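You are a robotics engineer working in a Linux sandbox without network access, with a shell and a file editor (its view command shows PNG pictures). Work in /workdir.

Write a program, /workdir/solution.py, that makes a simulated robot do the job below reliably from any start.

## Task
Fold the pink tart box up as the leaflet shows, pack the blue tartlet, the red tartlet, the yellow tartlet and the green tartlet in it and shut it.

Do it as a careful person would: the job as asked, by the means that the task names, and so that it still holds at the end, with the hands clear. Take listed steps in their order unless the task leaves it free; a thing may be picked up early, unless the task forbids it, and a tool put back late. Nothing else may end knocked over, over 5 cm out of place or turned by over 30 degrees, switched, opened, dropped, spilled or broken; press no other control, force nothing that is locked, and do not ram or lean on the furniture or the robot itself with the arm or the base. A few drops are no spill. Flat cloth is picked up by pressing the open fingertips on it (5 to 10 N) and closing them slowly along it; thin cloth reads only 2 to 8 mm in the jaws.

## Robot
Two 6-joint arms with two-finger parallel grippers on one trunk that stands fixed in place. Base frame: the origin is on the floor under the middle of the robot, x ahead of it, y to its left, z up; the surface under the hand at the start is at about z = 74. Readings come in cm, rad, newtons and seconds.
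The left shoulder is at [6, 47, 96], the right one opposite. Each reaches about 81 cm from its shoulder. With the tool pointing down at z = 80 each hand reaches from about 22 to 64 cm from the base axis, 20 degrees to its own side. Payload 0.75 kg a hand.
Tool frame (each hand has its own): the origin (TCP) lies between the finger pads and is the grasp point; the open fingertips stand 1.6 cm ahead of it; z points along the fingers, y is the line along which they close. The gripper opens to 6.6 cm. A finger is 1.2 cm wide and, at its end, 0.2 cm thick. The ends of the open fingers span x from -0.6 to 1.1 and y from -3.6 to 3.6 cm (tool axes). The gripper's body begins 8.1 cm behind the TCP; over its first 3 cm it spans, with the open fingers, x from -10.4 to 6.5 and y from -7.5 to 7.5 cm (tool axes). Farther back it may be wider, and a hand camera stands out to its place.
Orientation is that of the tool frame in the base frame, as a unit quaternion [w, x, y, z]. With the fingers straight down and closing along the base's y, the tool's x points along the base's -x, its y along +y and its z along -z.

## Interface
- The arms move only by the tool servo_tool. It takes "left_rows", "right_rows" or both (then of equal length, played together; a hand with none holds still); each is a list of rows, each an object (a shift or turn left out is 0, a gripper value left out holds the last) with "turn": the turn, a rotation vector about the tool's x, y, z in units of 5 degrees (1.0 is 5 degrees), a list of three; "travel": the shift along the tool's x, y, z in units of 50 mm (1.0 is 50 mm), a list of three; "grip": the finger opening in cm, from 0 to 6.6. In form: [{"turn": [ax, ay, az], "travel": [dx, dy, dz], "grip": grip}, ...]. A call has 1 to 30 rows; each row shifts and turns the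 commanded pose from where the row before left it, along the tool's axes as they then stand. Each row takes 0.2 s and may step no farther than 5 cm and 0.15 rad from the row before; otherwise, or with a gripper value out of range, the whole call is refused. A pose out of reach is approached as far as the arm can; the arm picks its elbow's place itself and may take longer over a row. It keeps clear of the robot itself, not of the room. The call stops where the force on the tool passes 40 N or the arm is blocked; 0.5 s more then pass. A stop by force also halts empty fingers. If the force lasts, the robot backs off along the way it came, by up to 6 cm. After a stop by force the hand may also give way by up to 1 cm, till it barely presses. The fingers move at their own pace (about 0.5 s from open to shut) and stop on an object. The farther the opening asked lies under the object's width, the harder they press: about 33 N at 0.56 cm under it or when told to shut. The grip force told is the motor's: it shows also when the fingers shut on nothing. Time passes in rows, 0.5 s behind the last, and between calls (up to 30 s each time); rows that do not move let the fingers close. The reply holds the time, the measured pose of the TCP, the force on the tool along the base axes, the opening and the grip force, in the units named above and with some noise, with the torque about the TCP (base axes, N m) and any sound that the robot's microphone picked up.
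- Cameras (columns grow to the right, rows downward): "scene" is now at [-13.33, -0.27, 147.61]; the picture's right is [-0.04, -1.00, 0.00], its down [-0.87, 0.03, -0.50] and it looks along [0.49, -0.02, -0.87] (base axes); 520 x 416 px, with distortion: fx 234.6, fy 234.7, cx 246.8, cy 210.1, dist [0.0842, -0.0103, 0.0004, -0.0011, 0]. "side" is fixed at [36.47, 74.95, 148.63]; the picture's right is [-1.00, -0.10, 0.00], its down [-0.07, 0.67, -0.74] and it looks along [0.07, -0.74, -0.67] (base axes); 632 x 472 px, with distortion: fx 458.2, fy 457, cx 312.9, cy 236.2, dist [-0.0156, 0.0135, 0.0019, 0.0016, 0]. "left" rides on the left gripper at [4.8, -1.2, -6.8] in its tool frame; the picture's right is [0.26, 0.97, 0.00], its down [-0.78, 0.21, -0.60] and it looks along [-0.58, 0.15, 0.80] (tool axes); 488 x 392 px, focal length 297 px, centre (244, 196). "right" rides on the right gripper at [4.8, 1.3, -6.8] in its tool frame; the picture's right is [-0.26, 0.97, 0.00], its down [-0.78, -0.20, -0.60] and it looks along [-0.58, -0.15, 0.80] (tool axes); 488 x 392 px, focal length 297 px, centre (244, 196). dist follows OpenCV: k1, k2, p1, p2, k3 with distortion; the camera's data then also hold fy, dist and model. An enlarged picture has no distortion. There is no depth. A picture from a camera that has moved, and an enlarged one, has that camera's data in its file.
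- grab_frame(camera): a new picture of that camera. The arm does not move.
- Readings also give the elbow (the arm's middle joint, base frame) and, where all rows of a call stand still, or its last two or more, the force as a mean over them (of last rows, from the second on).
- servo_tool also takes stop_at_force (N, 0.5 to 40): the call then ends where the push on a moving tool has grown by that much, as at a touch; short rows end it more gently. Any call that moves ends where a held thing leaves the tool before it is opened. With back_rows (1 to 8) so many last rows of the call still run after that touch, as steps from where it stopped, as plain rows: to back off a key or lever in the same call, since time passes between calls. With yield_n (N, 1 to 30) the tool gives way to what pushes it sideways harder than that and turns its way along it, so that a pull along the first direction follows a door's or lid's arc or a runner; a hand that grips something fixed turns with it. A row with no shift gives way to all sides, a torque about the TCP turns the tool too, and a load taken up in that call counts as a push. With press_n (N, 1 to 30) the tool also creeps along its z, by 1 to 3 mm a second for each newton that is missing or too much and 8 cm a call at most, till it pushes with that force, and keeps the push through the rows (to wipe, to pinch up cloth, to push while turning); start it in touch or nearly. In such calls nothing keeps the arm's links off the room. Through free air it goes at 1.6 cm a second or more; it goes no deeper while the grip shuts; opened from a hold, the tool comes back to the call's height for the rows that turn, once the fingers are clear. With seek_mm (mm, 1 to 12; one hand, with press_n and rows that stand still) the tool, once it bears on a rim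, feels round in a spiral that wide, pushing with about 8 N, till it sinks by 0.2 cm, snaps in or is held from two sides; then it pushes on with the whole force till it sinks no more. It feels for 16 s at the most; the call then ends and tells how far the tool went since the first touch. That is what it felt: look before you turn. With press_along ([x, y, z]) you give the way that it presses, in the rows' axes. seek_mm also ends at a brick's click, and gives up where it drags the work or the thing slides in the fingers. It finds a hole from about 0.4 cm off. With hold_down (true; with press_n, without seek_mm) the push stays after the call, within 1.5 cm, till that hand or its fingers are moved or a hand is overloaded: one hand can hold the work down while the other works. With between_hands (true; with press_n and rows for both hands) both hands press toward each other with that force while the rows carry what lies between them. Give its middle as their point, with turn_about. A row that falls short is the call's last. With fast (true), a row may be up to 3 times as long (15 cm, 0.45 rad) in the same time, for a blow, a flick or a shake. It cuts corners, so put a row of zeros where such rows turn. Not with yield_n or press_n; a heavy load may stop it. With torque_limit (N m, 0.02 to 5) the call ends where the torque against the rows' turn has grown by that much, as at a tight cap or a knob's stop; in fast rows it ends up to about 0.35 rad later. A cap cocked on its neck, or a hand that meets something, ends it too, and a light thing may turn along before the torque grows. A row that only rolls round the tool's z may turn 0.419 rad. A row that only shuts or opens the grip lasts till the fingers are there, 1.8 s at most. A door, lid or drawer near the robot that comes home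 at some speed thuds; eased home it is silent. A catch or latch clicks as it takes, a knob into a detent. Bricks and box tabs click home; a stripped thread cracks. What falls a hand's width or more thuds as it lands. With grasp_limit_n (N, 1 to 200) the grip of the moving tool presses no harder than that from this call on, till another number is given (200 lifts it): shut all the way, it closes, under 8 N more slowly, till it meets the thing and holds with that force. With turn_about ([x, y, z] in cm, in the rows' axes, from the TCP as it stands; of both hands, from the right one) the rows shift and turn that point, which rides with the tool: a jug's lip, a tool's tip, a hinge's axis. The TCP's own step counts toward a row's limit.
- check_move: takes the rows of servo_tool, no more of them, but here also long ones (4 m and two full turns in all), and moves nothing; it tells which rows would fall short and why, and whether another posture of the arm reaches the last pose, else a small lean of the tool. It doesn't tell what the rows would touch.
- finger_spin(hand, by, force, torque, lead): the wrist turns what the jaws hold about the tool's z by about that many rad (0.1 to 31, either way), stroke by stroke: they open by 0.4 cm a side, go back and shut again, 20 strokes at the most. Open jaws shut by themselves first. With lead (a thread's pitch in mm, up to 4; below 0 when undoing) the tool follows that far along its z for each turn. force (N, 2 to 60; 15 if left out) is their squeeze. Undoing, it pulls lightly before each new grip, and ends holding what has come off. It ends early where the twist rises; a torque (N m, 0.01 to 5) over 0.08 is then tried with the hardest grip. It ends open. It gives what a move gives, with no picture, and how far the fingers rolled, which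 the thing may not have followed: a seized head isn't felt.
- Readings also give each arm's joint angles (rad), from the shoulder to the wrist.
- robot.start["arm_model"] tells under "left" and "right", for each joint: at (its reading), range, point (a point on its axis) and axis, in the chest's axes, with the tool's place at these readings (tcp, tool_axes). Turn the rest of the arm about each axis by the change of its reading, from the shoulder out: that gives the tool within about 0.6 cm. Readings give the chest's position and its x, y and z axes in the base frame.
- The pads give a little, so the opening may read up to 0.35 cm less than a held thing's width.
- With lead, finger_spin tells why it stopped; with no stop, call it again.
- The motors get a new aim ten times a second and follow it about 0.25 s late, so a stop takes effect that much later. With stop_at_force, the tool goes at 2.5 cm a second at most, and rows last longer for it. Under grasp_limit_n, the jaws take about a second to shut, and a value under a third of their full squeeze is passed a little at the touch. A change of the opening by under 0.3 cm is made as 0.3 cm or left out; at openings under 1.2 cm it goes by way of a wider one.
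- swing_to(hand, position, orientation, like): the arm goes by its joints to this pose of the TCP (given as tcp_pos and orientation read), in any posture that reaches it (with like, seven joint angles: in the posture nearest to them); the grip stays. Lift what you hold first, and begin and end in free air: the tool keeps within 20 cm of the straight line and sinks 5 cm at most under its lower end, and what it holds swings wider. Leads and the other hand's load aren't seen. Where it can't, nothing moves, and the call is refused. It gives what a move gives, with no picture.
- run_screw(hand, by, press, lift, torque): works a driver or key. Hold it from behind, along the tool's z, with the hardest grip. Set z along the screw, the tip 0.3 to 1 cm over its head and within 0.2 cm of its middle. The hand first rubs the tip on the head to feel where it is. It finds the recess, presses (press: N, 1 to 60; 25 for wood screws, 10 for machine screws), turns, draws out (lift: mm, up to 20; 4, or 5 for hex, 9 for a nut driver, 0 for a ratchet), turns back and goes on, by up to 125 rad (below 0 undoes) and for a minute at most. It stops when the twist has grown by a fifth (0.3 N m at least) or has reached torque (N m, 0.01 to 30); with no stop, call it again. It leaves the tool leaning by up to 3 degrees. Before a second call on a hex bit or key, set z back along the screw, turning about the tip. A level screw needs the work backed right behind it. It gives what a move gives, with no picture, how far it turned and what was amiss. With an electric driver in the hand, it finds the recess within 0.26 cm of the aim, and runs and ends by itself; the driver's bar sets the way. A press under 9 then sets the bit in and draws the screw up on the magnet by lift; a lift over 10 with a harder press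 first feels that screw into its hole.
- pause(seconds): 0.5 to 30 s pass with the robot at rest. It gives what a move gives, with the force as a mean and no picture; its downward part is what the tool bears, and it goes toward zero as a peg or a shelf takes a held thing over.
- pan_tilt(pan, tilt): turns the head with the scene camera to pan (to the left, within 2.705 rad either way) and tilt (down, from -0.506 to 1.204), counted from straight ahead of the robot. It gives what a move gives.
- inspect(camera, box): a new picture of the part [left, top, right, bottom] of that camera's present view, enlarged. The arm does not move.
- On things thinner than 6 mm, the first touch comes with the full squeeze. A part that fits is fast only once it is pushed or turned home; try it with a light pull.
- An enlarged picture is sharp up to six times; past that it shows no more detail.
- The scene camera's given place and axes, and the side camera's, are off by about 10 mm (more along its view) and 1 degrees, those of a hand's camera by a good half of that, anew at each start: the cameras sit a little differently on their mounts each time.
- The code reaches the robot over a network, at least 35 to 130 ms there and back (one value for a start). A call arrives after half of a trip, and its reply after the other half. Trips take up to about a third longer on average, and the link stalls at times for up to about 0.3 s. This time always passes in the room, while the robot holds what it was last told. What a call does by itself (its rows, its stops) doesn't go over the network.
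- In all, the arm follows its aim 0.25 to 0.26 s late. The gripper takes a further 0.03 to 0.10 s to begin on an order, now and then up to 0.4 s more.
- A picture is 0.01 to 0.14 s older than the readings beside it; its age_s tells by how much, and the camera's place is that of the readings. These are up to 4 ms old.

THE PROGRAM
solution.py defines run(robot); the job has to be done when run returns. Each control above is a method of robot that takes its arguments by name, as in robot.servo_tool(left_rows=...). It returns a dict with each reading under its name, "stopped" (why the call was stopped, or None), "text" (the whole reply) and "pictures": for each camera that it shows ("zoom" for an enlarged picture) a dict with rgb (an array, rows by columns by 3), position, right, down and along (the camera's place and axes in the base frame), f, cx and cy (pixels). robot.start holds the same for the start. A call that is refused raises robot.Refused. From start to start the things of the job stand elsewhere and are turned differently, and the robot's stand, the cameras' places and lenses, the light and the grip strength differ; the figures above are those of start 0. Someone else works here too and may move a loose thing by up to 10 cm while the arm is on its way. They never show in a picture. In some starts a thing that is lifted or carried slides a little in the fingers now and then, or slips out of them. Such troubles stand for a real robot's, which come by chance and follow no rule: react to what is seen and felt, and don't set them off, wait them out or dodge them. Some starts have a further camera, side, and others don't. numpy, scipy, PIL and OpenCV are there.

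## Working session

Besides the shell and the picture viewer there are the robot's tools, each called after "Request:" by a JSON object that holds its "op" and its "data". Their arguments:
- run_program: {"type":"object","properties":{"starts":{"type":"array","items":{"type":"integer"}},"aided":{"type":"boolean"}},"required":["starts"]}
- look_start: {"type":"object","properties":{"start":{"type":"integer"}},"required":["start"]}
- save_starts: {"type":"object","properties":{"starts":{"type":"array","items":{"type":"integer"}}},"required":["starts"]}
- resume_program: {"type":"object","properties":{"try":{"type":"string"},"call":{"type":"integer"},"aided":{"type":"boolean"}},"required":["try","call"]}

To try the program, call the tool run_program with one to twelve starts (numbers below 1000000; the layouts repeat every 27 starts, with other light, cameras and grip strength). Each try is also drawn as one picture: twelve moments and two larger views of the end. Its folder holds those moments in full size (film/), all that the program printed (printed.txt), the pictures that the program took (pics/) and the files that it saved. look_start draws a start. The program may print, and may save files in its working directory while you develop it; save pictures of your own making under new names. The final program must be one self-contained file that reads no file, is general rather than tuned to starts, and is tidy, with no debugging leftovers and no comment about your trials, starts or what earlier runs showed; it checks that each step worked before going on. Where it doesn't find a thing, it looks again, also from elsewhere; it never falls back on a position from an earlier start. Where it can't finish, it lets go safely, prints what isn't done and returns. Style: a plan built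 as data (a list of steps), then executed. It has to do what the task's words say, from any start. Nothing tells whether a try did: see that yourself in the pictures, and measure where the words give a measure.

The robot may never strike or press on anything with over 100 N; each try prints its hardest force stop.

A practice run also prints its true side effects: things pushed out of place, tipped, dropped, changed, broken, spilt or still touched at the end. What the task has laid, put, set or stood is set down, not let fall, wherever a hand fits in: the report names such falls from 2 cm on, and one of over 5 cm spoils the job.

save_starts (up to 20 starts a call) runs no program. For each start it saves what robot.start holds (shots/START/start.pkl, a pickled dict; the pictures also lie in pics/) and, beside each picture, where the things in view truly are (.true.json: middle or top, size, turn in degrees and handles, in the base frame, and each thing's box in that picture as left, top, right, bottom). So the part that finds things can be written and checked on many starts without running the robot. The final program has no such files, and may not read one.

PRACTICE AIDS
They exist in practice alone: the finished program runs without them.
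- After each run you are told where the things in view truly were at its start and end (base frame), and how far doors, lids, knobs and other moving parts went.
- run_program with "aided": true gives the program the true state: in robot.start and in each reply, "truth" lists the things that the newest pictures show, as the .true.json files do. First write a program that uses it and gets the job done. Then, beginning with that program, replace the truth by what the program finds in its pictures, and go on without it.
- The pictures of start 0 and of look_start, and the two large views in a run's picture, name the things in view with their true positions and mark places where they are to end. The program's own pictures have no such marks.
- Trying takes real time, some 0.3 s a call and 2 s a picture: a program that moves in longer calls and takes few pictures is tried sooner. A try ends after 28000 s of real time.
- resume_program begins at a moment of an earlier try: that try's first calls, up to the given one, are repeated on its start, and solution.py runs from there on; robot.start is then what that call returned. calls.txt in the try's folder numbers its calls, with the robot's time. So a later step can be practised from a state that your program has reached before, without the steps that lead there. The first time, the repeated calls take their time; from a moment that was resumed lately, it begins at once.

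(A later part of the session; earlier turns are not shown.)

```bash
cd /workdir; cat fin/bench.py fin/plan.py
```

```text
HALF_TIP = 0.45
STAND = (17.5, 86.0)
WORK_X, WORK_YAW = 39.8, 1.5
TABLE_VIEW = [(x, y, TABLE) for x in (22, 80) for y in (-62, 62)]
BOX_VIEW = [(x, y, 0) for x in (-15, 15) for y in (-21, 35)] + [(0, 8, 24)]

Hold = namedtuple("Hold", "role stances point")
Spot = namedtuple("Spot", "y skew room span least")


def stance(toward_x=0.0, toward_y=0.0, roll=0.0):
    """A tool that points down, rolled (0: closing along y), its wrist then leant toward y and toward x; in degrees."""
    a, b, c = np.radians([toward_x, toward_y, roll])
    return ry(a) @ rx(-b) @ rz(c) @ ry(np.pi)


def outreach(arm, point, lean, roll=0.0, swerve=0.0):
    """A tool that leans from straight down the way the arm reaches out to a point; in degrees."""
    way = point - arm.kin.shoulder
    return rz(np.arctan2(way[1], way[0]) + np.radians(swerve)) @ ry(np.radians(180 - lean)) @ rz(np.radians(roll))


def arc(out, angle):
    """The direction of a panel that lay along out and is raised by angle (degrees)."""
    return out * np.cos(np.radians(angle)) + UP * np.sin(np.radians(angle))


def through(at, *keys, n=4):
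    """The goals that at gives on the way from one tuple of its arguments to the next."""
    return [at(*v) for a, b in zip(keys, keys[1:]) for v in np.linspace(a, b, n + 1)[1:]]


def raised(goal, height):
    return Goal(shifted(goal.at, UP * height), goal.grip, tip=goal.tip)


def hand_balls(arm, q, grip):
    """Middles and radii of balls that enclose a hand and its forearm."""
    elbow, wrist, T = arm.kin.chain(q + arm.offset)
    balls = ([(0, y, -8.4, 2.2) for y in (-6, -3, 0, 3, 6)] + [(x, 0, -12.6, 3.1) for x in (-10.5, -7, -3.5)]
             + [(5, -1.2 * SIDE[arm.hand], -8, 1.9), (0, 0, -12, 4), (0, 0, -17, 4.2)]
             + [(0, s * (grip / 2 + y), z, r) for s in (-1, 1) for y, z, r in ((1.6, -5, 2.2), (0.8, -1.8, 1.4))])
    balls = np.array(balls, float)
    fore = wrist + np.linspace(0, 1, 7)[:, None] * (elbow - wrist)
    return np.r_[apply(T, balls[:, :3]), fore], np.r_[balls[:, 3], np.full(7, 4.2)]


class Bench:
    """What is known of the table, and moves given in the box's frame. The hands are named by the box's end that they work at."""

    def __init__(self, robot):
        self.rig = Rig(robot)
        self.arm, self.calibration = self.rig.arm, Calibration(self.rig)
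        self.box, self.leaflet, self.tartlets, self.fallen = Box(WORK_X, 0, 0), None, {}, set()
        self.holding, self.overbent, self.locked = None, {}, False

    @property
    def B(self):
        return self.box.frame

    @property
    def sense(self):
        """1 where the lid lies to the left, else -1."""
        return np.sign(np.cos(self.box.place[2]))

    @property
    def front(self):
        return "right" if self.sense > 0 else "left"

    @property
    def back(self):
        return "left" if self.sense > 0 else "right"

    def holds(self, hand):
        return self.holding is not None and getattr(self, self.holding.role) == hand

    def look(self, *unsure):
        """Finds the box anew. Each of unsure is a tuple of hinges that may stand at any angle."""
        picture = self.rig.scene_picture(apply(self.B, BOX_VIEW))
        box, votes = fit_box(picture, self.box, {})
        if votes[0].sum() < 3 * votes[1].sum():
            found = search_box(self.rig.scene_picture(TABLE_VIEW), self.box, self.box.place[2] + np.radians(np.arange(-40, 41, 4)))
            if np.linalg.norm(found.place[:2] - box.place[:2]) > 3:
                picture = self.rig.scene_picture(apply(found.frame, BOX_VIEW))
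            box = max(fit_box(picture, box, {}), fit_box(picture, found, {}), key=lambda fit: merit(fit[1]))[0]
        for names in unsure:
            box = scan_hinges(picture, box, names)
        box, votes = fit_box(picture, box, {name: 3 for name in HINGES if box.angle[name]}, 0.5, (6, 3))
        if merit(votes) < 20:
            raise Failed("the box cannot be made out")
        self.box = box
        return picture

    def expect(self, angles):
        self.box = self.box.bent(angles)

    def goal(self, R, point, grip=0.0, finger=None, push=(0, 0, 0), corner=-UP):
        """The tool turned as R with a fingertip's corner at point; finger and corner are the ways in which they lie."""
        y = 0.0 if finger is None else np.sign(R[:, 1] @ finger) * grip / 2
        tip, mirror = np.array([HALF_TIP * np.clip(R[:, 0] @ corner * 5, -1, 1), y, TIP]), np.diag([1, self.sense, 1])
        return Goal(self.B @ frame(R @ mirror, point - R @ tip), grip, self.B[:3, :3] @ push, mirror @ tip)

    def off_leaflet(self, points):
        """How far points keep off the propped-up leaflet and the space behind it."""
        if self.leaflet is None:
            return np.full(len(points), 99.0)
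        x, y, z = apply(inv(self.leaflet), points).T
        return np.max([0.5 * z - 0.87 * x, np.abs(y) - 20.5, z - 30], 0)

    def leeway(self, hand, goals):
        """How well a path keeps off joint limits, the table, the leaflet, the robot's stand and the other hand; 1 or more is good."""
        arm, other = self.arm[hand], self.arm["left" if hand == "right" else "right"]
        there, size = hand_balls(other, other.aim, other.grip)
        worst, joints, walls = [], [arm.solve(goal.at) for goal in goals], 4 * (self.box.angle["near side"] > 45)
        if any(q is None for q in joints) or np.ptp(joints, axis=0).max() > 4.5:
            return np.full(8, -9.0)
        for goal, q in zip(goals, joints):
            here, radii = hand_balls(arm, q, goal.grip)
            inside = np.abs(apply(inv(self.B), here[:11])[:, :2]).max(1) < 8.2 + radii[:11] / 2
            worst.append([(q[4] - 0.1) / 0.25, (q[2] - 0.4) / 0.45, (3.0 - abs(q[3])) / 0.2, (3.0 - abs(q[5])) / 0.15,
                          (np.linalg.norm(here[:, None] - there, axis=2) - radii[:, None] - size).min() / 1.5,
                          (here[:11, 2] - walls * inside - radii[:11] - TABLE).min() / 2.5,
                          (np.maximum(here[:, 0] - STAND[0], here[:, 2] - STAND[1]) - radii).min() / 0.5,
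                          (self.off_leaflet(here) - radii).min() + 0.5])
        return np.min(worst, 0)

    def choose(self, hand, path, options, enough=1.0):
        """The first of some options whose path has enough leeway, else the one with the most."""
        scores = [min(self.leeway(hand, path(option)).min(), enough) for option in options]
        if max(scores) < -0.3:
            raise Failed(f"the {hand} hand has no room")
        return options[int(np.argmax(scores))]

    def run(self, hand, goals, speed=2.0, **options):
        self.rig.run([{hand: goal} for goal in goals], speed, **options)

    def rise(self, *hands, height=14.0):
        """Goes straight up as far as a tool can keep its turn, and the rest of the way by the shoulder."""
        straight, swung = {}, {}
        for hand in hands:
            arm, T = self.arm[hand], self.arm[hand].goal()
            q = arm.aim
            while T[2, 3] < TABLE + height - 0.25:
                higher = arm.solve(shifted(T, UP * 0.5))
                if higher is None or np.abs(higher - q).max() > 0.15:
                    swing = (TABLE + height - T[2, 3]) / np.linalg.norm((T[:3, 3] - arm.kin.shoulder)[:2])
                    swung[hand] = Goal(q - np.eye(6)[1] * swing)
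                    break
                q, T = higher, shifted(T, UP * 0.5)
                straight[hand] = Goal(T)
        if straight or swung:
            self.rig.run([stage for stage in (straight, swung) if stage], 3.0)

    def travel(self, hand, goal):
        """Goes by the joints to a goal in free air, by way of a point nearer its own side where the other hand is in the way."""
        arm = self.arm[hand]
        inner = min(arm.goal(), goal.at, key=lambda T: T[1, 3] * SIDE[hand])

        def room(goals):
            ends = [arm.aim] + [arm.solve(goal.at) for goal in goals]
            if any(q is None for q in ends):
                return -9
            way = np.concatenate([np.linspace(a, b, 14) for a, b in zip(ends, ends[1:])])
            return min(self.leeway(hand, [Goal(arm.kin.fk(q + arm.offset), OPEN) for q in way])[4:].min(), 2.0)
        vias = [[Goal(shifted(inner, (dx, dy * SIDE[hand], dz)), goal.grip)] for dx, dy, dz in ((0, 7, 0), (0, 12, 3), (-5, 10, 3), (5, 10, 3))]
        self.run(hand, max([[goal]] + [via + [goal] for via in vias], key=room), 3.5, joints=True)

    def park(self, *hands):
        """Takes hands up and aside, out of the head camera's view of the table."""
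        if any(map(self.holds, hands)):
            self.holding = None
        ends = {hand: frame(stance(-10, 10 * SIDE[hand], -45 * SIDE[hand]), [32, 42 * SIDE[hand], TABLE + 24]) for hand in hands}
        away = [hand for hand in hands if np.abs(ends[hand] - self.arm[hand].goal()).max() > 2]
        self.rise(*away, height=24.0 if self.box.angle["back wall"] > 25 else 14.0)
        for hand in sorted(away, key=lambda hand: -self.arm[hand].goal()[1, 3] * SIDE[hand]):
            self.travel(hand, Goal(ends[hand]))

    def let_go(self):
        """Frees whatever the hands pinch or press, opens them wide so that nothing hangs on a finger, and parks them."""
        def open_by(gap):
            self.rig.run([{hand: Goal(grip=min(arm.width + gap, OPEN)) for hand, arm in self.arm.items()}], rows=5, grasp_limit_n=200)

        def ease_off():
            self.rig.run([{hand: Goal(arm.aim - np.eye(6)[1] * 0.025) for hand, arm in self.arm.items()}], rows=3)
        self.holding = None
        for move in [partial(open_by, 1.5), ease_off, partial(open_by, OPEN)] + [partial(self.park, *SIDE)] * 3:
            with suppress(Failed, self.rig.robot.Refused):
                move()

    def hover(self, hand, goal, gap=1.0, height=12.0, settle=True):
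        """Comes down from above to rest a gap over a goal."""
        self.travel(hand, raised(goal, max(TABLE + height - goal.at[2, 3], gap)))
        self.run(hand, [raised(goal, gap)])
        if settle:
            self.rig.settle(hand)

    def plant(self, hand, goal, force):
        self.run(hand, [goal, Goal(push=-UP * force)], rows=3)

    def bear(self, hand, reading):
        """Presses harder till the hand's force reading has come up to a value."""
        arm = self.arm[hand]
        for _ in range(4):
            missing = reading - np.linalg.norm(arm.force)
            if missing > 1.2:
                self.run(hand, [Goal(push=arm.push - UP * min(missing / 1.7, 5))] * 4)

    def insist(self, hand, goal, normal):
        """Changes the push along a normal until the fingertip rests at its goal."""
        arm, n = self.arm[hand], self.B[:3, :3] @ normal
        for _ in range(4):
            self.rig.wait(1.5)
            miss = (apply(goal.at, goal.tip) - apply(arm.pose(), goal.tip)) @ n
            give = ((arm.kin.jacobian(arm.q)[:3].T @ n) ** 2 / arm.STIFF).sum() / 100
            if abs(miss) > 0.08:
                self.run(hand, [Goal(push=arm.push + n * np.clip(miss / give, -3, 3))], rows=2)

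    def wanted(self, spot):
        """The box as it should lie at a spot: square to the robot, and nearer to it where the leaflet leaves too little room."""
        for x in np.arange(WORK_X, spot.least, -0.25):
            box = Box(x, (spot.y - spot.skew * (WORK_X - x)) * self.sense, np.radians(90 - (90 - WORK_YAW) * self.sense), self.box.angle)
            if self.off_leaflet(apply(box.frame, [(spot.room, y, 0) for y in np.linspace(*spot.span, 15)])).min() > 0:
                break
        return box

    def astray(self, spot):
        """How far the box lies from a spot, and by how many degrees it is turned."""
        miss = self.wanted(spot).place - self.box.place
        return np.hypot(miss[0], miss[1] / 1.5), abs(np.degrees(wrap(miss[2])))

    def way_to(self, spot, n=12):
        """The box on its way from where it lies to a spot."""
        miss = self.wanted(spot).place - self.box.place
        return [Box(*(self.box.place + np.r_[miss[:2], wrap(miss[2])] * t), self.box.angle) for t in np.linspace(0, 1, n + 1)]

    def drag(self, spot):
        """Drags the box to a spot and squares it, one fingertip on its base and one on its lid, a stretch at a time."""
        def places(point):
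            return np.array([apply(box.frame, [*point, CARD]) for box in self.way_to(spot)])

        def stretch(hand, point):
            return np.abs(np.linalg.norm((places(point) - self.arm[hand].kin.shoulder)[:, :2], axis=1) - 44).max()

        def track(hand, option):
            point, lean, roll = option
            turns = [outreach(self.arm[hand], p, lean, roll) for p in places(point)]
            return [Goal(frame(R, p - R @ [0, 0, TIP] + UP * HALF_TIP * abs(R[2, 0])), 0.0) for R, p in zip(turns, places(point))]
        self.park(*SIDE)
        self.look()
        flat, options = self.box.angle["far side"] < 20, {}
        points = {self.front: product((0, 5, -5), [-4.5]) if flat else [(0, 1)], self.back: product((0, 5, -5) if flat else [0], (22, 18))}
        for hand in points:
            ways = product(sorted(points[hand], key=partial(stretch, hand)), (10, 20, 0, 30, -10), (0, 90, -90))
            options[hand] = self.choose(hand, partial(track, hand), list(ways))
            self.hover(hand, track(hand, options[hand])[0])
        before = self.box.place
        self.look()
        if np.abs(self.box.place - before).max() > 1.5:
            raise Failed("the box has been moved")
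        for _ in range(7):
            tracks, stages = {hand: track(hand, option) for hand, option in options.items()}, []
            n = int(120 / max(10, *(np.linalg.norm(goals[-1].at[:3, 3] - goals[0].at[:3, 3]) for goals in tracks.values()))) + 1
            for hand, goals in tracks.items():
                pull = goals[-1].at[:3, 3] - goals[0].at[:3, 3]
                push, rest = 3 * pull / max(np.linalg.norm(pull), 1.0) - UP * 7, [Goal(push=-UP * 7)] * 3
                stages.append([raised(goals[0], 1), goals[0], goals[0]] + rest + [Goal(goal.at, 0.0, push) for goal in goals[:n]] + rest + [raised(goals[n - 1], 1)])
            self.rig.run([dict(zip(options, stage)) for stage in zip(*stages)], 0.6)
            self.box = self.way_to(spot)[n - 1]
            self.look()
            if np.all(np.less(self.astray(spot), (0.7, 1.5))):
                break
        self.park(*SIDE)

    def slide(self, hand, spot):
        """Slides the box to a spot by the hand that holds it down."""
        arm, way = self.arm[hand], np.r_[self.wanted(spot).place[:2] - self.box.place[:2], 0]
        light = Goal(push=-UP * 7)
        self.run(hand, [light, Goal(shifted(arm.goal(), way), push=unit(way) * 3 - UP * 7), light, Goal(push=arm.push)], 0.5, rows=3)
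        self.box = Box(*(self.box.place + way), self.box.angle)
        self.look()

    def hold(self, hold, spot, tolerance):
        """Sees to it that the box lies at a spot, with a hand holding it down."""
        hand = getattr(self, hold.role)

        def at(how):
            return self.goal(stance(*how), [*hold.point, CARD])

        def on_point():
            return np.linalg.norm(apply(inv(self.B) @ self.arm[hand].pose(), [0, 0, TIP])[:2] - hold.point) < 1.6
        self.look()
        if np.any(np.greater(self.astray(spot), (10, tolerance))):
            self.drag(spot)
        if self.holding != hold or not on_point():
            self.park(*SIDE)
            self.look()
            goal = at(self.choose(hand, lambda how: [at(how)], hold.stances))
            self.hover(hand, goal)
            self.look()
            if not on_point():
                raise Failed("the box has been moved")
            self.plant(hand, goal, 14)
            self.holding = hold
            self.look()
        if self.astray(spot)[0] > 0.8:
            self.slide(hand, spot)
def find_box(bench):
    """Finds the flat blank, and corrects the head camera's place by its known shape."""
    bench.park(*SIDE)
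    box = search_box(bench.rig.scene_picture(TABLE_VIEW), bench.box, np.radians(np.arange(0, 360, 4)))
    bench.calibration.add_place(box)
    if not bench.calibration.add_view(bench.rig.scene_picture(apply(box.frame, BOX_VIEW)), box, (24, 12, 6, 3)):
        raise Failed("the blank is not to be seen")
    bench.box = bench.calibration.adjust()
    bench.look()


def calibrate(bench):
    """Shows the flat blank to both hands' cameras from several sides, and works out the arms' and cameras' errors."""
    bench.park(*SIDE)
    rig, calibration, picture = bench.rig, bench.calibration, bench.look()
    begun, middle, seen = len(calibration.views), apply(bench.B, [0, 7, 0]), dict.fromkeys(SIDE, 0)
    calibration.add_place(bench.box)
    calibration.add_view(picture, bench.box, (6, 3))
    bench.leaflet = find_leaflet(rig.scene_picture(TABLE_VIEW))

    def view(hand, swerve, lean, roll, distance, back):
        s, arm = SIDE[hand], bench.arm[hand]
        R = outreach(arm, middle, lean, roll * s, swerve * s)
        x, y, z = middle - unit(R @ [-0.4, 0, 0.9]) * distance - back * unit((middle - arm.kin.shoulder) * [1, 1, 0])
        return Goal(frame(R, [np.clip(x, 22, 48), middle[1] + s * max(s * (y - middle[1]), 13), max(z, TABLE + 11)]), OPEN)
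    for pose in ((0, 0, 0, 20), (-11, 29, 52, 17), (11, 17, -40, 17), (0, 9, 86, 15), (0, 9, -74, 15)):
        options = {hand: [view(hand, *pose, back) for back in range(0, 20, 2)] for hand in SIDE}
        stage = {hand: next((goal for goal in goals if bench.leeway(hand, [goal]).min() > 0.5), None) for hand, goals in options.items()}
        stage = {hand: goal for hand, goal in stage.items() if goal}
        if stage:
            rig.run([stage], 3.0, joints=True)
            for hand in stage:
                seen[hand] += calibration.add_view(rig.hand_picture(hand), bench.box, (40, 25, 12, 6, 3))
            bench.box = calibration.adjust()
    bench.park(*SIDE)
    before = bench.box.place
    bench.look()
    if min(seen.values()) < 3 or np.abs((bench.box.place - before) * (1, 1, 20)).max() > 0.4:
        del calibration.views[begun:]
        raise Failed("the cameras do not agree on where the blank lies")
    bench.leaflet = find_leaflet(rig.scene_picture(TABLE_VIEW))


def stands(bench, ranges):
    """Whether hinges are seen to stand within their ranges of degrees, if need be with the free hands out of the view."""
    for hands in ([], [hand for hand in SIDE if not bench.holds(hand)]):
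        bench.park(*hands)
        bench.look(tuple(ranges))
        if all(low <= bench.box.angle[name] <= high for name, (low, high) in ranges.items()):
            return True
    return False


def lies_at(bench, spot):
    bench.look()
    return np.all(np.less(bench.astray(spot), (2, 4)))


def is_clear(bench):
    return not in_the_way(bench)


def is_locked(bench):
    bench.look(*[] if bench.locked else [("front wall", "inner wall"), ("wall top",)])
    return bench.locked


FAR = Spot(-4.0, 0.8, 16.5, (-14, 14), 33.0)
NEAR = Spot(-4.0, 0, 11.5, (-14, 14), 38.4)
FAR_WING = Spot(-2.0, 0, 15.5, (17, 28), 33.0)
NEAR_WING = Spot(-2.0, 0, 11.5, (-14, 14), 38.4)
SPOTS = {"far": FAR, "near": NEAR}
WING_SPOTS = {"far": FAR_WING, "near": NEAR_WING}

ON_BASE = {"front": Hold("back", [(0, 36, -90)], (0, 5.5)), "back": Hold("front", [(0, -20, -90)], (0, -1.5))}
IN_TRAY = Hold("back", [(0, 22, 90)], (0, 2))
ON_LID = Hold("front", [(-30, -20, 45), (-30, -25, 45), (-35, -20, 45), (-20, -25, 45), (-25, -32, 45)], (-2.5, 15.5))

Step = namedtuple("Step", "name action check hold spot", defaults=(None, None, None))
PLAN = [
    Step("find the blank", find_box),
    Step("calibrate the arms", calibrate),
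    Step("set tartlets out of the way", clear_table, is_clear),
    Step("lay the blank square", partial(Bench.drag, spot=FAR), partial(lies_at, spot=FAR)),
    Step("calibrate the arms at the work place", calibrate),
    *[Step(f"fold up the {way} side",
           partial(crease, name=f"{way} side", role="front", stances=leaning(-1), places=(-3.5, -5, -2), rest=90.5, force=4.0),
           partial(stands, ranges={f"{way} side": (82, 104)}), ON_BASE["front"], SPOTS[way]) for way in WAYS],
    *[Step(f"turn in the {way} {end} ear", partial(tuck, way=way, end=end, rest=89),
           partial(stands, ranges={f"{way} {end} ear": (80, 105)}), ON_BASE[end], SPOTS[way]) for end in ENDS for way in WAYS],
    Step("fold up the front wall", raise_front, partial(stands, ranges={"front wall": (35, 95), "inner wall": (-20, 120)}), IN_TRAY, NEAR),
    Step("roll the inner wall over and lock its tabs", lock_front, is_locked, IN_TRAY, NEAR),
    *[Step(f"crease the {way} wing",
           partial(crease, name=f"{way} wing", role="back", stances=leaning(1), places=(23.5, 25, 22), rest=95.5, force=3.0),
           partial(stands, ranges={f"{way} wing": (88, 112)}), ON_LID, WING_SPOTS[way]) for way in WAYS],
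    Step("crease the flap",
         partial(crease, name="flap", role="back", stances=[(x, 0, roll) for roll in (0, 180) for x in (0, 10, 20)], places=(3, 0), rest=55.5, force=2.0),
         partial(stands, ranges={"flap": (42, 75)}), ON_LID, NEAR_WING),
    *[Step(f"pack the {colour} tartlet", partial(pack, colour=colour), partial(is_packed, colour=colour)) for colour in GLAZE],
    Step("raise the back wall and shut the lid", shut_lid, partial(stands, ranges={"back wall": (82, 98), "lid": (85, 100)})),
]
ATTEMPTS = 4


def carry_out(bench, step):
    """Tries a step till its check is passed. Gives None then, and else what went wrong last."""
    trouble = None
    for _ in range(ATTEMPTS):
        try:
            if trouble and step.check and step.check(bench):
                return None
            if step.hold:
                bench.hold(step.hold, step.spot, 2.5 if trouble else 5.0)
            step.action(bench)
            if step.check is None or step.check(bench):
                return None
            trouble = "it did not come out as it should"
        except (Failed, ValueError, np.linalg.LinAlgError, bench.rig.robot.Refused) as failure:
            trouble = str(failure)
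            bench.let_go()
    return trouble


def run(robot):
    bench = Bench(robot)
    for i, step in enumerate(PLAN):
        trouble = carry_out(bench, step)
        if trouble:
            bench.let_go()
            print(f"Could not {step.name}: {trouble}. Not done: " + "; ".join(later.name for later in PLAN[i:]) + ".")
            return
    print("The box is folded, packed and shut.")
```

```bash
cd /workdir; cat fin/rig.py fin/kin.py fin/see.py fin/calib.py
```

```text
TIP = 1.6
OPEN = 6.6


class Failed(Exception):
    """A step that cannot be carried out."""


def delta(x):
    return frame(rot(x[3:]), x[:3])


def blend(A, B, t):
    return frame(A[:3, :3] @ rot(rotvec(A[:3, :3].T @ B[:3, :3]) * t), A[:3, 3] + (B[:3, 3] - A[:3, 3]) * t)


def shifted(T, v):
    return frame(T[:3, :3], T[:3, 3] + v)


class Goal:
    """Where a hand is to be: a pose or joint angles, the finger opening, the force it exerts, and the tool's point that counts."""

    def __init__(self, at=None, grip=None, push=(0, 0, 0), tip=(0, 0, TIP)):
        self.at, self.grip, self.push, self.tip = at, grip, np.array(push, float), np.array(tip, float)


class Arm:
    """One arm: its aim, the slack of its joints, and the errors of its readings."""
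    SLACK = np.array([0.003, 0.019, 0.010, 0.004, 0.006, 0.003])
    SAG = np.array([0, -0.007, 0.001, 0, -0.003, 0])
    STIFF = np.array([43.0, 200.0, 210.0, 78.0, 37.0, 10.0])

    def __init__(self, hand, reply):
        self.hand, self.kin = hand, Kinematics(hand)
        self.offset = np.zeros(6)
        self.camera, self.mount = inv(read_pose(reply, hand)) @ camera_frame(reply["pictures"][hand]), np.eye(4)
        self.learnt = np.zeros((2, 6))
        self.grip = reply[hand + "_gripper_width"]
        self.read(reply)
        self.command = self.kin.fk(self.q)
        self.restart()

    def read(self, reply):
        joints = read_joints(reply, self.hand)
        fine = self.kin.ik(read_pose(reply, self.hand), joints)
        self.q = fine if fine is not None and np.abs(fine - joints).max() < 0.01 else joints
        self.force = np.array(reply[self.hand + "_wrist_force"], float)
        self.width = reply[self.hand + "_gripper_width"]

    def restart(self):
        self.aim, self.way, self.push = self.q.copy(), np.zeros(6), np.zeros(3)

    def point(self):
        return self.aim, self.grip, self.push

    def pose(self):
        return self.kin.fk(self.q + self.offset)

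    def goal(self):
        return self.kin.fk(self.aim + self.offset)

    def solve(self, T):
        """Joint angles that put the tool truly at T with the wrist bent downward, or None."""
        q = self.kin.ik(T)
        if q is None:
            return None
        q = q - self.offset
        return q if np.all(q > self.kin.LOW + [.05, .05, .3, .05, 1.93, .05]) and np.all(q < self.kin.HIGH - 0.05) else None

    def learn(self):
        """Corrects the slack of the joints that have come to rest in free air."""
        miss = self.aim - self.q
        for side, way in enumerate((-1, 1)):
            self.learnt[side] = np.clip(self.learnt[side] + np.where(self.way * way > 0.9, miss, 0), -0.018, 0.018)
        self.way = np.where(np.abs(miss) > 0.001, np.sign(miss), self.way)

    def lead(self, q, grip, push):
        """The joint command for an aim: led by the slack the way that each joint moves, and by its give under the push."""
        self.way = np.clip(self.way + 12 * (q - self.aim) / self.SLACK, -1, 1)
        self.aim, self.grip, self.push = q, grip, push
        slack = self.way * self.SLACK + (self.learnt[0] * (1 - self.way) + self.learnt[1] * (1 + self.way)) / 2
        return self.kin.fk(q + self.SAG + slack + self.kin.jacobian(q)[:3].T @ push / 100 / self.STIFF)

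    def parts(self, command):
        step = inv(self.command) @ command
        return int(max(np.linalg.norm(step[:3, 3]) / 4.8, np.linalg.norm(rotvec(step[:3, :3])) / 0.145)) + 1

    def rows(self, command, parts):
        rows, begin = [], self.command
        for i in range(1, parts + 1):
            pose = blend(begin, command, i / parts)
            step, self.command = inv(self.command) @ pose, pose
            rows.append({"travel": (step[:3, 3] / 5).tolist(), "turn": (np.degrees(rotvec(step[:3, :3])) / 5).tolist(),
                         "grip": float(np.clip(self.grip, 0, OPEN))})
        return rows


class Rig:
    """Both arms, moved in true poses of the base frame, and the cameras."""

    def __init__(self, robot):
        self.robot, self.heard = robot, ""
        self.arm = {hand: Arm(hand, robot.start) for hand in SIDE}
        self.scene, self.scene_mount = robot.start["pictures"]["scene"], np.eye(4)

    def take(self, reply):
        self.heard += " ".join(line for line in reply["text"].split("\n") if line.startswith("heard"))
        for arm in self.arm.values():
            arm.read(reply)
        return reply

    def wait(self, seconds):
        self.take(self.robot.pause(seconds=seconds))

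    def eye(self, picture):
        """The true frame of the camera that took a picture."""
        if "hand" not in picture:
            return picture["told"] @ self.scene_mount
        arm = self.arm[picture["hand"]]
        return arm.kin.fk(picture["q"] + arm.offset) @ arm.camera @ arm.mount

    def hand_picture(self, hand):
        arm = self.arm[hand]
        picture = dict(self.robot.grab_frame(camera=hand)["pictures"][hand], hand=hand)
        q = arm.kin.ik(camera_frame(picture) @ inv(arm.camera), arm.q)
        picture["q"] = q if q is not None and np.abs(q - arm.q).max() < 0.02 else arm.q
        return dict(picture, frame=self.eye(picture))

    def scene_picture(self, points):
        """An enlarged picture from the head that takes in some points."""
        uv = project(self.scene, inv(camera_frame(self.scene)), points)[0]
        size = np.array(self.scene["rgb"].shape[1::-1])
        half = np.minimum((np.ptp(uv, axis=0) * 1.06 / size).max(), 1) * size / 2
        middle = np.clip((uv.min(0) + uv.max(0)) / 2, half, size - half)
        picture = dict(self.robot.inspect(camera="scene", box=np.r_[middle - half, middle + half].astype(int).tolist())["pictures"]["zoom"])
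        picture["told"] = camera_frame(picture)
        return dict(picture, frame=self.eye(picture))

    def regain(self, hand):
        """Makes the place where a hand has got to its commanded pose, so that this is known again."""
        now = self.take(self.robot.pause(seconds=0.5))
        with suppress(self.robot.Refused):
            self.take(self.robot.swing_to(hand=hand, position=now[hand + "_tcp_pos"], orientation=now[hand + "_orientation"], like=now[hand + "_joint angles"]))
        self.arm[hand].command = read_pose(now, hand)

    def play(self, paths, resumes=2, **options):
        """Runs one list of (joints, grip, push) for each hand, all of one length. Takes the move up again where it was only interrupted."""
        rows, due = {hand: [] for hand in paths}, []
        for k, points in enumerate(zip(*paths.values())):
            commands = {hand: self.arm[hand].lead(*point) for hand, point in zip(paths, points)}
            parts = max(self.arm[hand].parts(command) for hand, command in commands.items())
            due += [k] * parts
            for hand, command in commands.items():
                rows[hand] += self.arm[hand].rows(command, parts)
        for i in range(0, len(due), 30):
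            reply = self.take(self.robot.servo_tool(**{hand + "_rows": rows[hand][i:i + 30] for hand in rows}, **options))
            stop, short = reply["stopped"], re.search(r"out of reach.*", reply["text"])
            if stop:
                for arm in self.arm.values():
                    arm.command = arm.kin.fk(arm.q)
                slipped = re.search(r"row (\d+).*held thing left", stop)
                row = i + int(slipped[1]) - 1 if slipped else None
            elif short:
                for hand in paths:
                    self.regain(hand)
                row = min(i + 30, len(due)) - 1 if all(float(cm) < 1 for cm in re.findall(r"short by ([\d.]+) cm", short[0])) else None
            else:
                continue
            if row is None or not resumes:
                for hand in SIDE if stop else paths:
                    self.arm[hand].restart()
                raise Failed(f"a move was cut short: {stop or short[0]}")
            rest = {hand: path[due[row]:] for hand, path in paths.items()}
            idle = {hand: [arm.point()] * (due[-1] + 1 - due[row]) for hand, arm in self.arm.items()}
            return self.play({**idle, **rest}, resumes - 1, **options)

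    def run(self, stages, speed=2.0, joints=False, rows=1, **options):
        """Goes through stages {hand: goal}, on straight lines or by the joints, each in so many rows at least."""
        hands = [hand for hand in SIDE if any(hand in stage for stage in stages)]
        paths = {hand: [self.arm[hand].point()] for hand in hands}
        for stage in stages:
            n = rows
            while True:
                legs = {hand: self.leg(hand, paths[hand][-1], stage.get(hand), n, joints) for hand in hands}
                need = max(self.strain(hand, [paths[hand][-1]] + legs[hand], speed) for hand in hands)
                if need <= 1.001:
                    break
                n = max(n + 1, int(n * need))
                if n > 150:
                    raise Failed("a move passes a singular posture")
            for hand in hands:
                paths[hand] += legs[hand]
        self.play({hand: path[1:] for hand, path in paths.items()}, **options)

    def leg(self, hand, begin, goal, n, joints):
        arm, (q, grip, push) = self.arm[hand], begin
        if goal is None:
            return [begin] * n
        target, end_grip = q if goal.at is None else goal.at, grip if goal.grip is None else goal.grip
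        start, points = arm.kin.fk(q + arm.offset), []
        end = target if target.ndim == 1 else arm.solve(target) if joints else None
        for i in range(1, n + 1):
            q = begin[0] + (end - begin[0]) * i / n if end is not None else arm.solve(blend(start, target, i / n))
            if q is None:
                raise Failed(f"the {hand} arm does not reach {np.round(target[:3, 3])}")
            points.append((q, grip + (end_grip - grip) * i / n, push + (goal.push - push) * i / n))
        return points

    def strain(self, hand, path, speed):
        """The longest step of a path, as a share of what a row may do."""
        poses = [self.arm[hand].kin.fk(q) for q, _, _ in path]
        steps = [inv(a) @ b for a, b in zip(poses, poses[1:])]
        return max(max(np.linalg.norm(s[:3, 3]) for s in steps) / speed, max(np.linalg.norm(rotvec(s[:3, :3])) for s in steps) / 0.1,
                   np.abs(np.diff([q for q, _, _ in path], axis=0)).max() / 0.2)

    def settle(self, *hands, within=0.12):
        """Works off what is left between aim and reading, for hands in free air."""
        for _ in range(3):
            off = [h for h in hands if np.linalg.norm(self.arm[h].pose()[:3, 3] - self.arm[h].goal()[:3, 3]) > within]
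            if not off:
                return
            for hand in off:
                self.arm[hand].learn()
            self.play({h: [self.arm[h].point()] for h in off})
import re
from collections import namedtuple
from contextlib import suppress
from functools import partial
from itertools import product

import cv2
import numpy as np
from numpy.lib.stride_tricks import sliding_window_view
from scipy.ndimage import gaussian_filter1d, map_coordinates
from scipy.optimize import least_squares
from scipy.spatial import cKDTree
from scipy.spatial.distance import cdist
from scipy.spatial.transform import Rotation

SIDE = {"left": 1.0, "right": -1.0}
X, Y, UP = np.eye(3)
TABLE = 74.0


def unit(v):
    v = np.asarray(v, float)
    return v / np.linalg.norm(v)


def rot(v):
    return cv2.Rodrigues(np.asarray(v, float))[0]


def rotvec(R):
    return Rotation.from_matrix(R).as_rotvec()


def frame(R=np.eye(3), p=(0, 0, 0)):
    T = np.eye(4)
    T[:3, :3], T[:3, 3] = R, p
    return T


def inv(T):
    return frame(T[:3, :3].T, -T[:3, :3].T @ T[:3, 3])


def apply(T, pts):
    return np.asarray(pts, float) @ T[:3, :3].T + T[:3, 3]


def wrap(a):
    return (a + np.pi) % (2 * np.pi) - np.pi


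def rx(a):
    c, s = np.cos(a), np.sin(a)
    return np.array([[1, 0, 0], [0, c, -s], [0, s, c]])


def ry(a):
    c, s = np.cos(a), np.sin(a)
    return np.array([[c, 0, s], [0, 1, 0], [-s, 0, c]])


def rz(a):
    c, s = np.cos(a), np.sin(a)
    return np.array([[c, -s, 0], [s, c, 0], [0, 0, 1]])


class Kinematics:
    """Closed-form model of one arm: yaw, shoulder, elbow, forearm roll, wrist pitch, wrist roll."""
    UPPER, BEND, FORE, HAND = 30.594, 0.1974, 30.0, 19.98
    LOW = np.array([-3.054, -1.815, 0.035, -3.054, -1.832, -3.054])
    HIGH = np.array([3.054, 1.221, 3.106, 3.054, 2.199, 3.054])

    def __init__(self, hand):
        self.s = -SIDE[hand]
        self.shoulder = np.array([6.0, 47.0 * SIDE[hand], 96.0])

    def chain(self, q):
        """Elbow, wrist and the tool's frame."""
        A = rz(self.s * q[0])
        elbow = self.shoulder + A @ ry(q[1] + self.BEND) @ [0, 0, self.UPPER]
        F = A @ ry(q[1] + q[2])
        wrist = elbow + F[:, 2] * self.FORE
        R = F @ rz(self.s * q[3]) @ ry(q[4]) @ rz(self.s * q[5])
        return elbow, wrist, frame(R, wrist + R[:, 2] * self.HAND)

    def fk(self, q):
        return self.chain(q)[2]

    def ik(self, T, near=None):
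        """Joint angles for a tool frame, or None where the wrist is out of reach."""
        w = T[:3, 3] - T[:3, 2] * self.HAND - self.shoulder
        yaw, r, d = np.arctan2(w[1], w[0]), np.hypot(w[0], w[1]), np.linalg.norm(w)
        c = (d * d - self.UPPER ** 2 - self.FORE ** 2) / (2 * self.UPPER * self.FORE)
        if abs(c) > 1:
            return None
        fold = np.arccos(c)
        lean = np.arctan2(r, w[2]) - np.arctan2(self.FORE * np.sin(fold), self.UPPER + self.FORE * c)
        q1, q2 = lean - self.BEND, fold + self.BEND
        W = (rz(yaw) @ ry(q1 + q2)).T @ T[:3, :3]
        a, b, g = np.arctan2(W[1, 2], W[0, 2]), np.arccos(np.clip(W[2, 2], -1, 1)), np.arctan2(W[2, 1], -W[2, 0])
        options = [np.array([self.s * yaw, q1, q2, self.s * a, b, self.s * g]),
                   np.array([self.s * yaw, q1, q2, self.s * wrap(a + np.pi), -b, self.s * wrap(g + np.pi)])]
        if near is None:
            return options[0]
        return min(options, key=lambda o: np.abs(o - near).sum() + 9 * np.any((o < self.LOW - 0.08) | (o > self.HIGH + 0.08)))

    def jacobian(self, q):
        T = self.fk(q)
        J = np.zeros((6, 6))
        for j in range(6):
            U = self.fk(q + 1e-5 * np.eye(6)[j])
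            D = U[:3, :3] @ T[:3, :3].T
            J[:, j] = np.r_[U[:3, 3] - T[:3, 3], D[2, 1], D[0, 2], D[1, 0]] / 1e-5
        return J


def read_pose(reply, hand):
    w, x, y, z = reply[hand + "_orientation"]
    return frame(Rotation.from_quat([x, y, z, w]).as_matrix(), reply[hand + "_tcp_pos"])


def read_joints(reply, hand):
    return np.delete(np.array(reply[hand + "_joint angles"], float), 2)
PINK = np.array([0.26, 0.1])


def camera_frame(picture):
    u, _, v = np.linalg.svd(np.c_[picture["right"], picture["down"], picture["along"]])
    return frame(u @ v, picture["position"])


def project(picture, T, points):
    """Pixels and depths of points, T taking them into the camera's frame."""
    P = apply(T, points)
    z = np.maximum(P[..., 2], 1e-3)
    return np.stack([P[..., 0] / z * picture["f"] + picture["cx"], P[..., 1] / z * picture["f"] + picture["cy"]], -1), P[..., 2]


def tints(picture):
    """The logarithms of red and of blue over green, counted from those of the table; zero on what is nearly black."""
    if "tint" not in picture:
        f = cv2.GaussianBlur(picture["rgb"].astype("f4"), (0, 0), 1.0) + 8
        tint = np.log(f[..., ::2] / f[..., 1:2])
        plain = (np.abs(tint - (0.13, -0.21)) < 0.16).all(-1) & (f[..., 1] > 80)
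        enough = plain.mean() > 0.02
        picture["table"] = np.median(f[plain, 1]) - 8 if enough else 130
        picture["tint"] = ((tint - (np.median(tint[plain], 0) if enough else (0.13, -0.21))) * (f.max(-1, keepdims=True) > 55)).astype("f4")
    return picture["tint"]


def lightness(picture):
    """The brightness of each pixel as a share of the table's."""
    tints(picture)
    return picture["rgb"][..., 1].astype("f4") / np.float32(picture["table"])


def top_view(picture, image, corner, size, z, step):
    """An image resampled on a level plane; rows run along x and columns along y."""
    x, y = np.mgrid[:size[0]:step, :size[1]:step]
    uv, depth = project(picture, inv(picture["frame"]), np.stack([x + corner[0], y + corner[1], x * 0 + z], -1))
    uv[depth < 1] = -9
    return cv2.remap(image.astype("f4"), np.clip(uv, -9, 9999).astype("f4"), None, cv2.INTER_LINEAR)
def rim_errors(picture, T, match):
    """How far the flat blank's edge points lie from where they are seen, T taking them into the camera's frame."""
    return ((project(picture, T, match[1])[0] - match[2]) * match[3]).sum(1)


def match_blank(picture, box, radii):
    """The flat blank's edge points that a picture shows, whatever the error of the camera's place; None if they do not fit."""
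    told, x = picture["frame"], np.zeros(6)
    for radius in radii:
        picture["frame"] = told @ inv(delta(x))
        match = match_edges(picture, box, radius)
        found = [v[match[4]] for v in match]
        if len(found[0]) < 20:
            return None

        def errors(x):
            return rim_errors(picture, delta(x) @ inv(told) @ box.frame, found)
        x = least_squares(lambda x: np.r_[errors(x), x / [2, 2, 2, .1, .1, .1] * radius / 6], x,
                          loss="cauchy", f_scale=max(0.7, radius / 5), x_scale=[1, 1, 1, .03, .03, .03]).x
    good = np.abs(errors(x)) < 1.0
    return [v[good] for v in found] if good.sum() > max(40, 0.6 * len(match[0])) else None


class Calibration:
    """Finds the joints' offsets and the cameras' true mounts from views of the flat blank, wherever it has lain."""
    ARM = np.r_[np.radians([1.2, 0.5, 0.5, 2.5, 2.5, 2.5]), 0.5, 0.5, 0.8, 0.007, 0.007, 0.007]
    SPREAD = np.r_[ARM, ARM, 0.8, 0.8, 1.3, 0.015, 0.015, 0.015]
    BLANK = np.array([5, 5, 0.2])

    def __init__(self, rig):
        self.rig, self.x, self.places, self.views = rig, np.zeros(len(self.SPREAD)), [], []

    def add_place(self, box):
        self.places.append(box.place)
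        self.x = np.r_[self.x, 0, 0, 0]

    def add_view(self, picture, box, radii):
        match = match_blank(picture, box, radii)
        if match:
            self.views.append(({k: v for k, v in picture.items() if k not in ("rgb", "tint", "card")}, match, len(self.places) - 1))
        return bool(match)

    def use(self, x):
        errors = x[:30] * self.SPREAD
        for arm, part in zip(self.rig.arm.values(), (errors[:12], errors[12:24])):
            arm.offset, arm.mount = part[:6], delta(part[6:])
        self.rig.scene_mount = delta(errors[24:])
        return [Box(*place) for place in self.places + x[30:].reshape(-1, 3) * self.BLANK]

    def errors(self, x):
        boxes = self.use(x)
        return np.concatenate([rim_errors(picture, inv(self.rig.eye(picture)) @ boxes[i].frame, match) / 2 for picture, match, i in self.views] + [x])

    def adjust(self):
        """Explains all views at once; gives the blank where it lies now."""
        self.x = least_squares(self.errors, self.x, loss="soft_l1", max_nfev=15).x
        return self.use(self.x)[-1]
```

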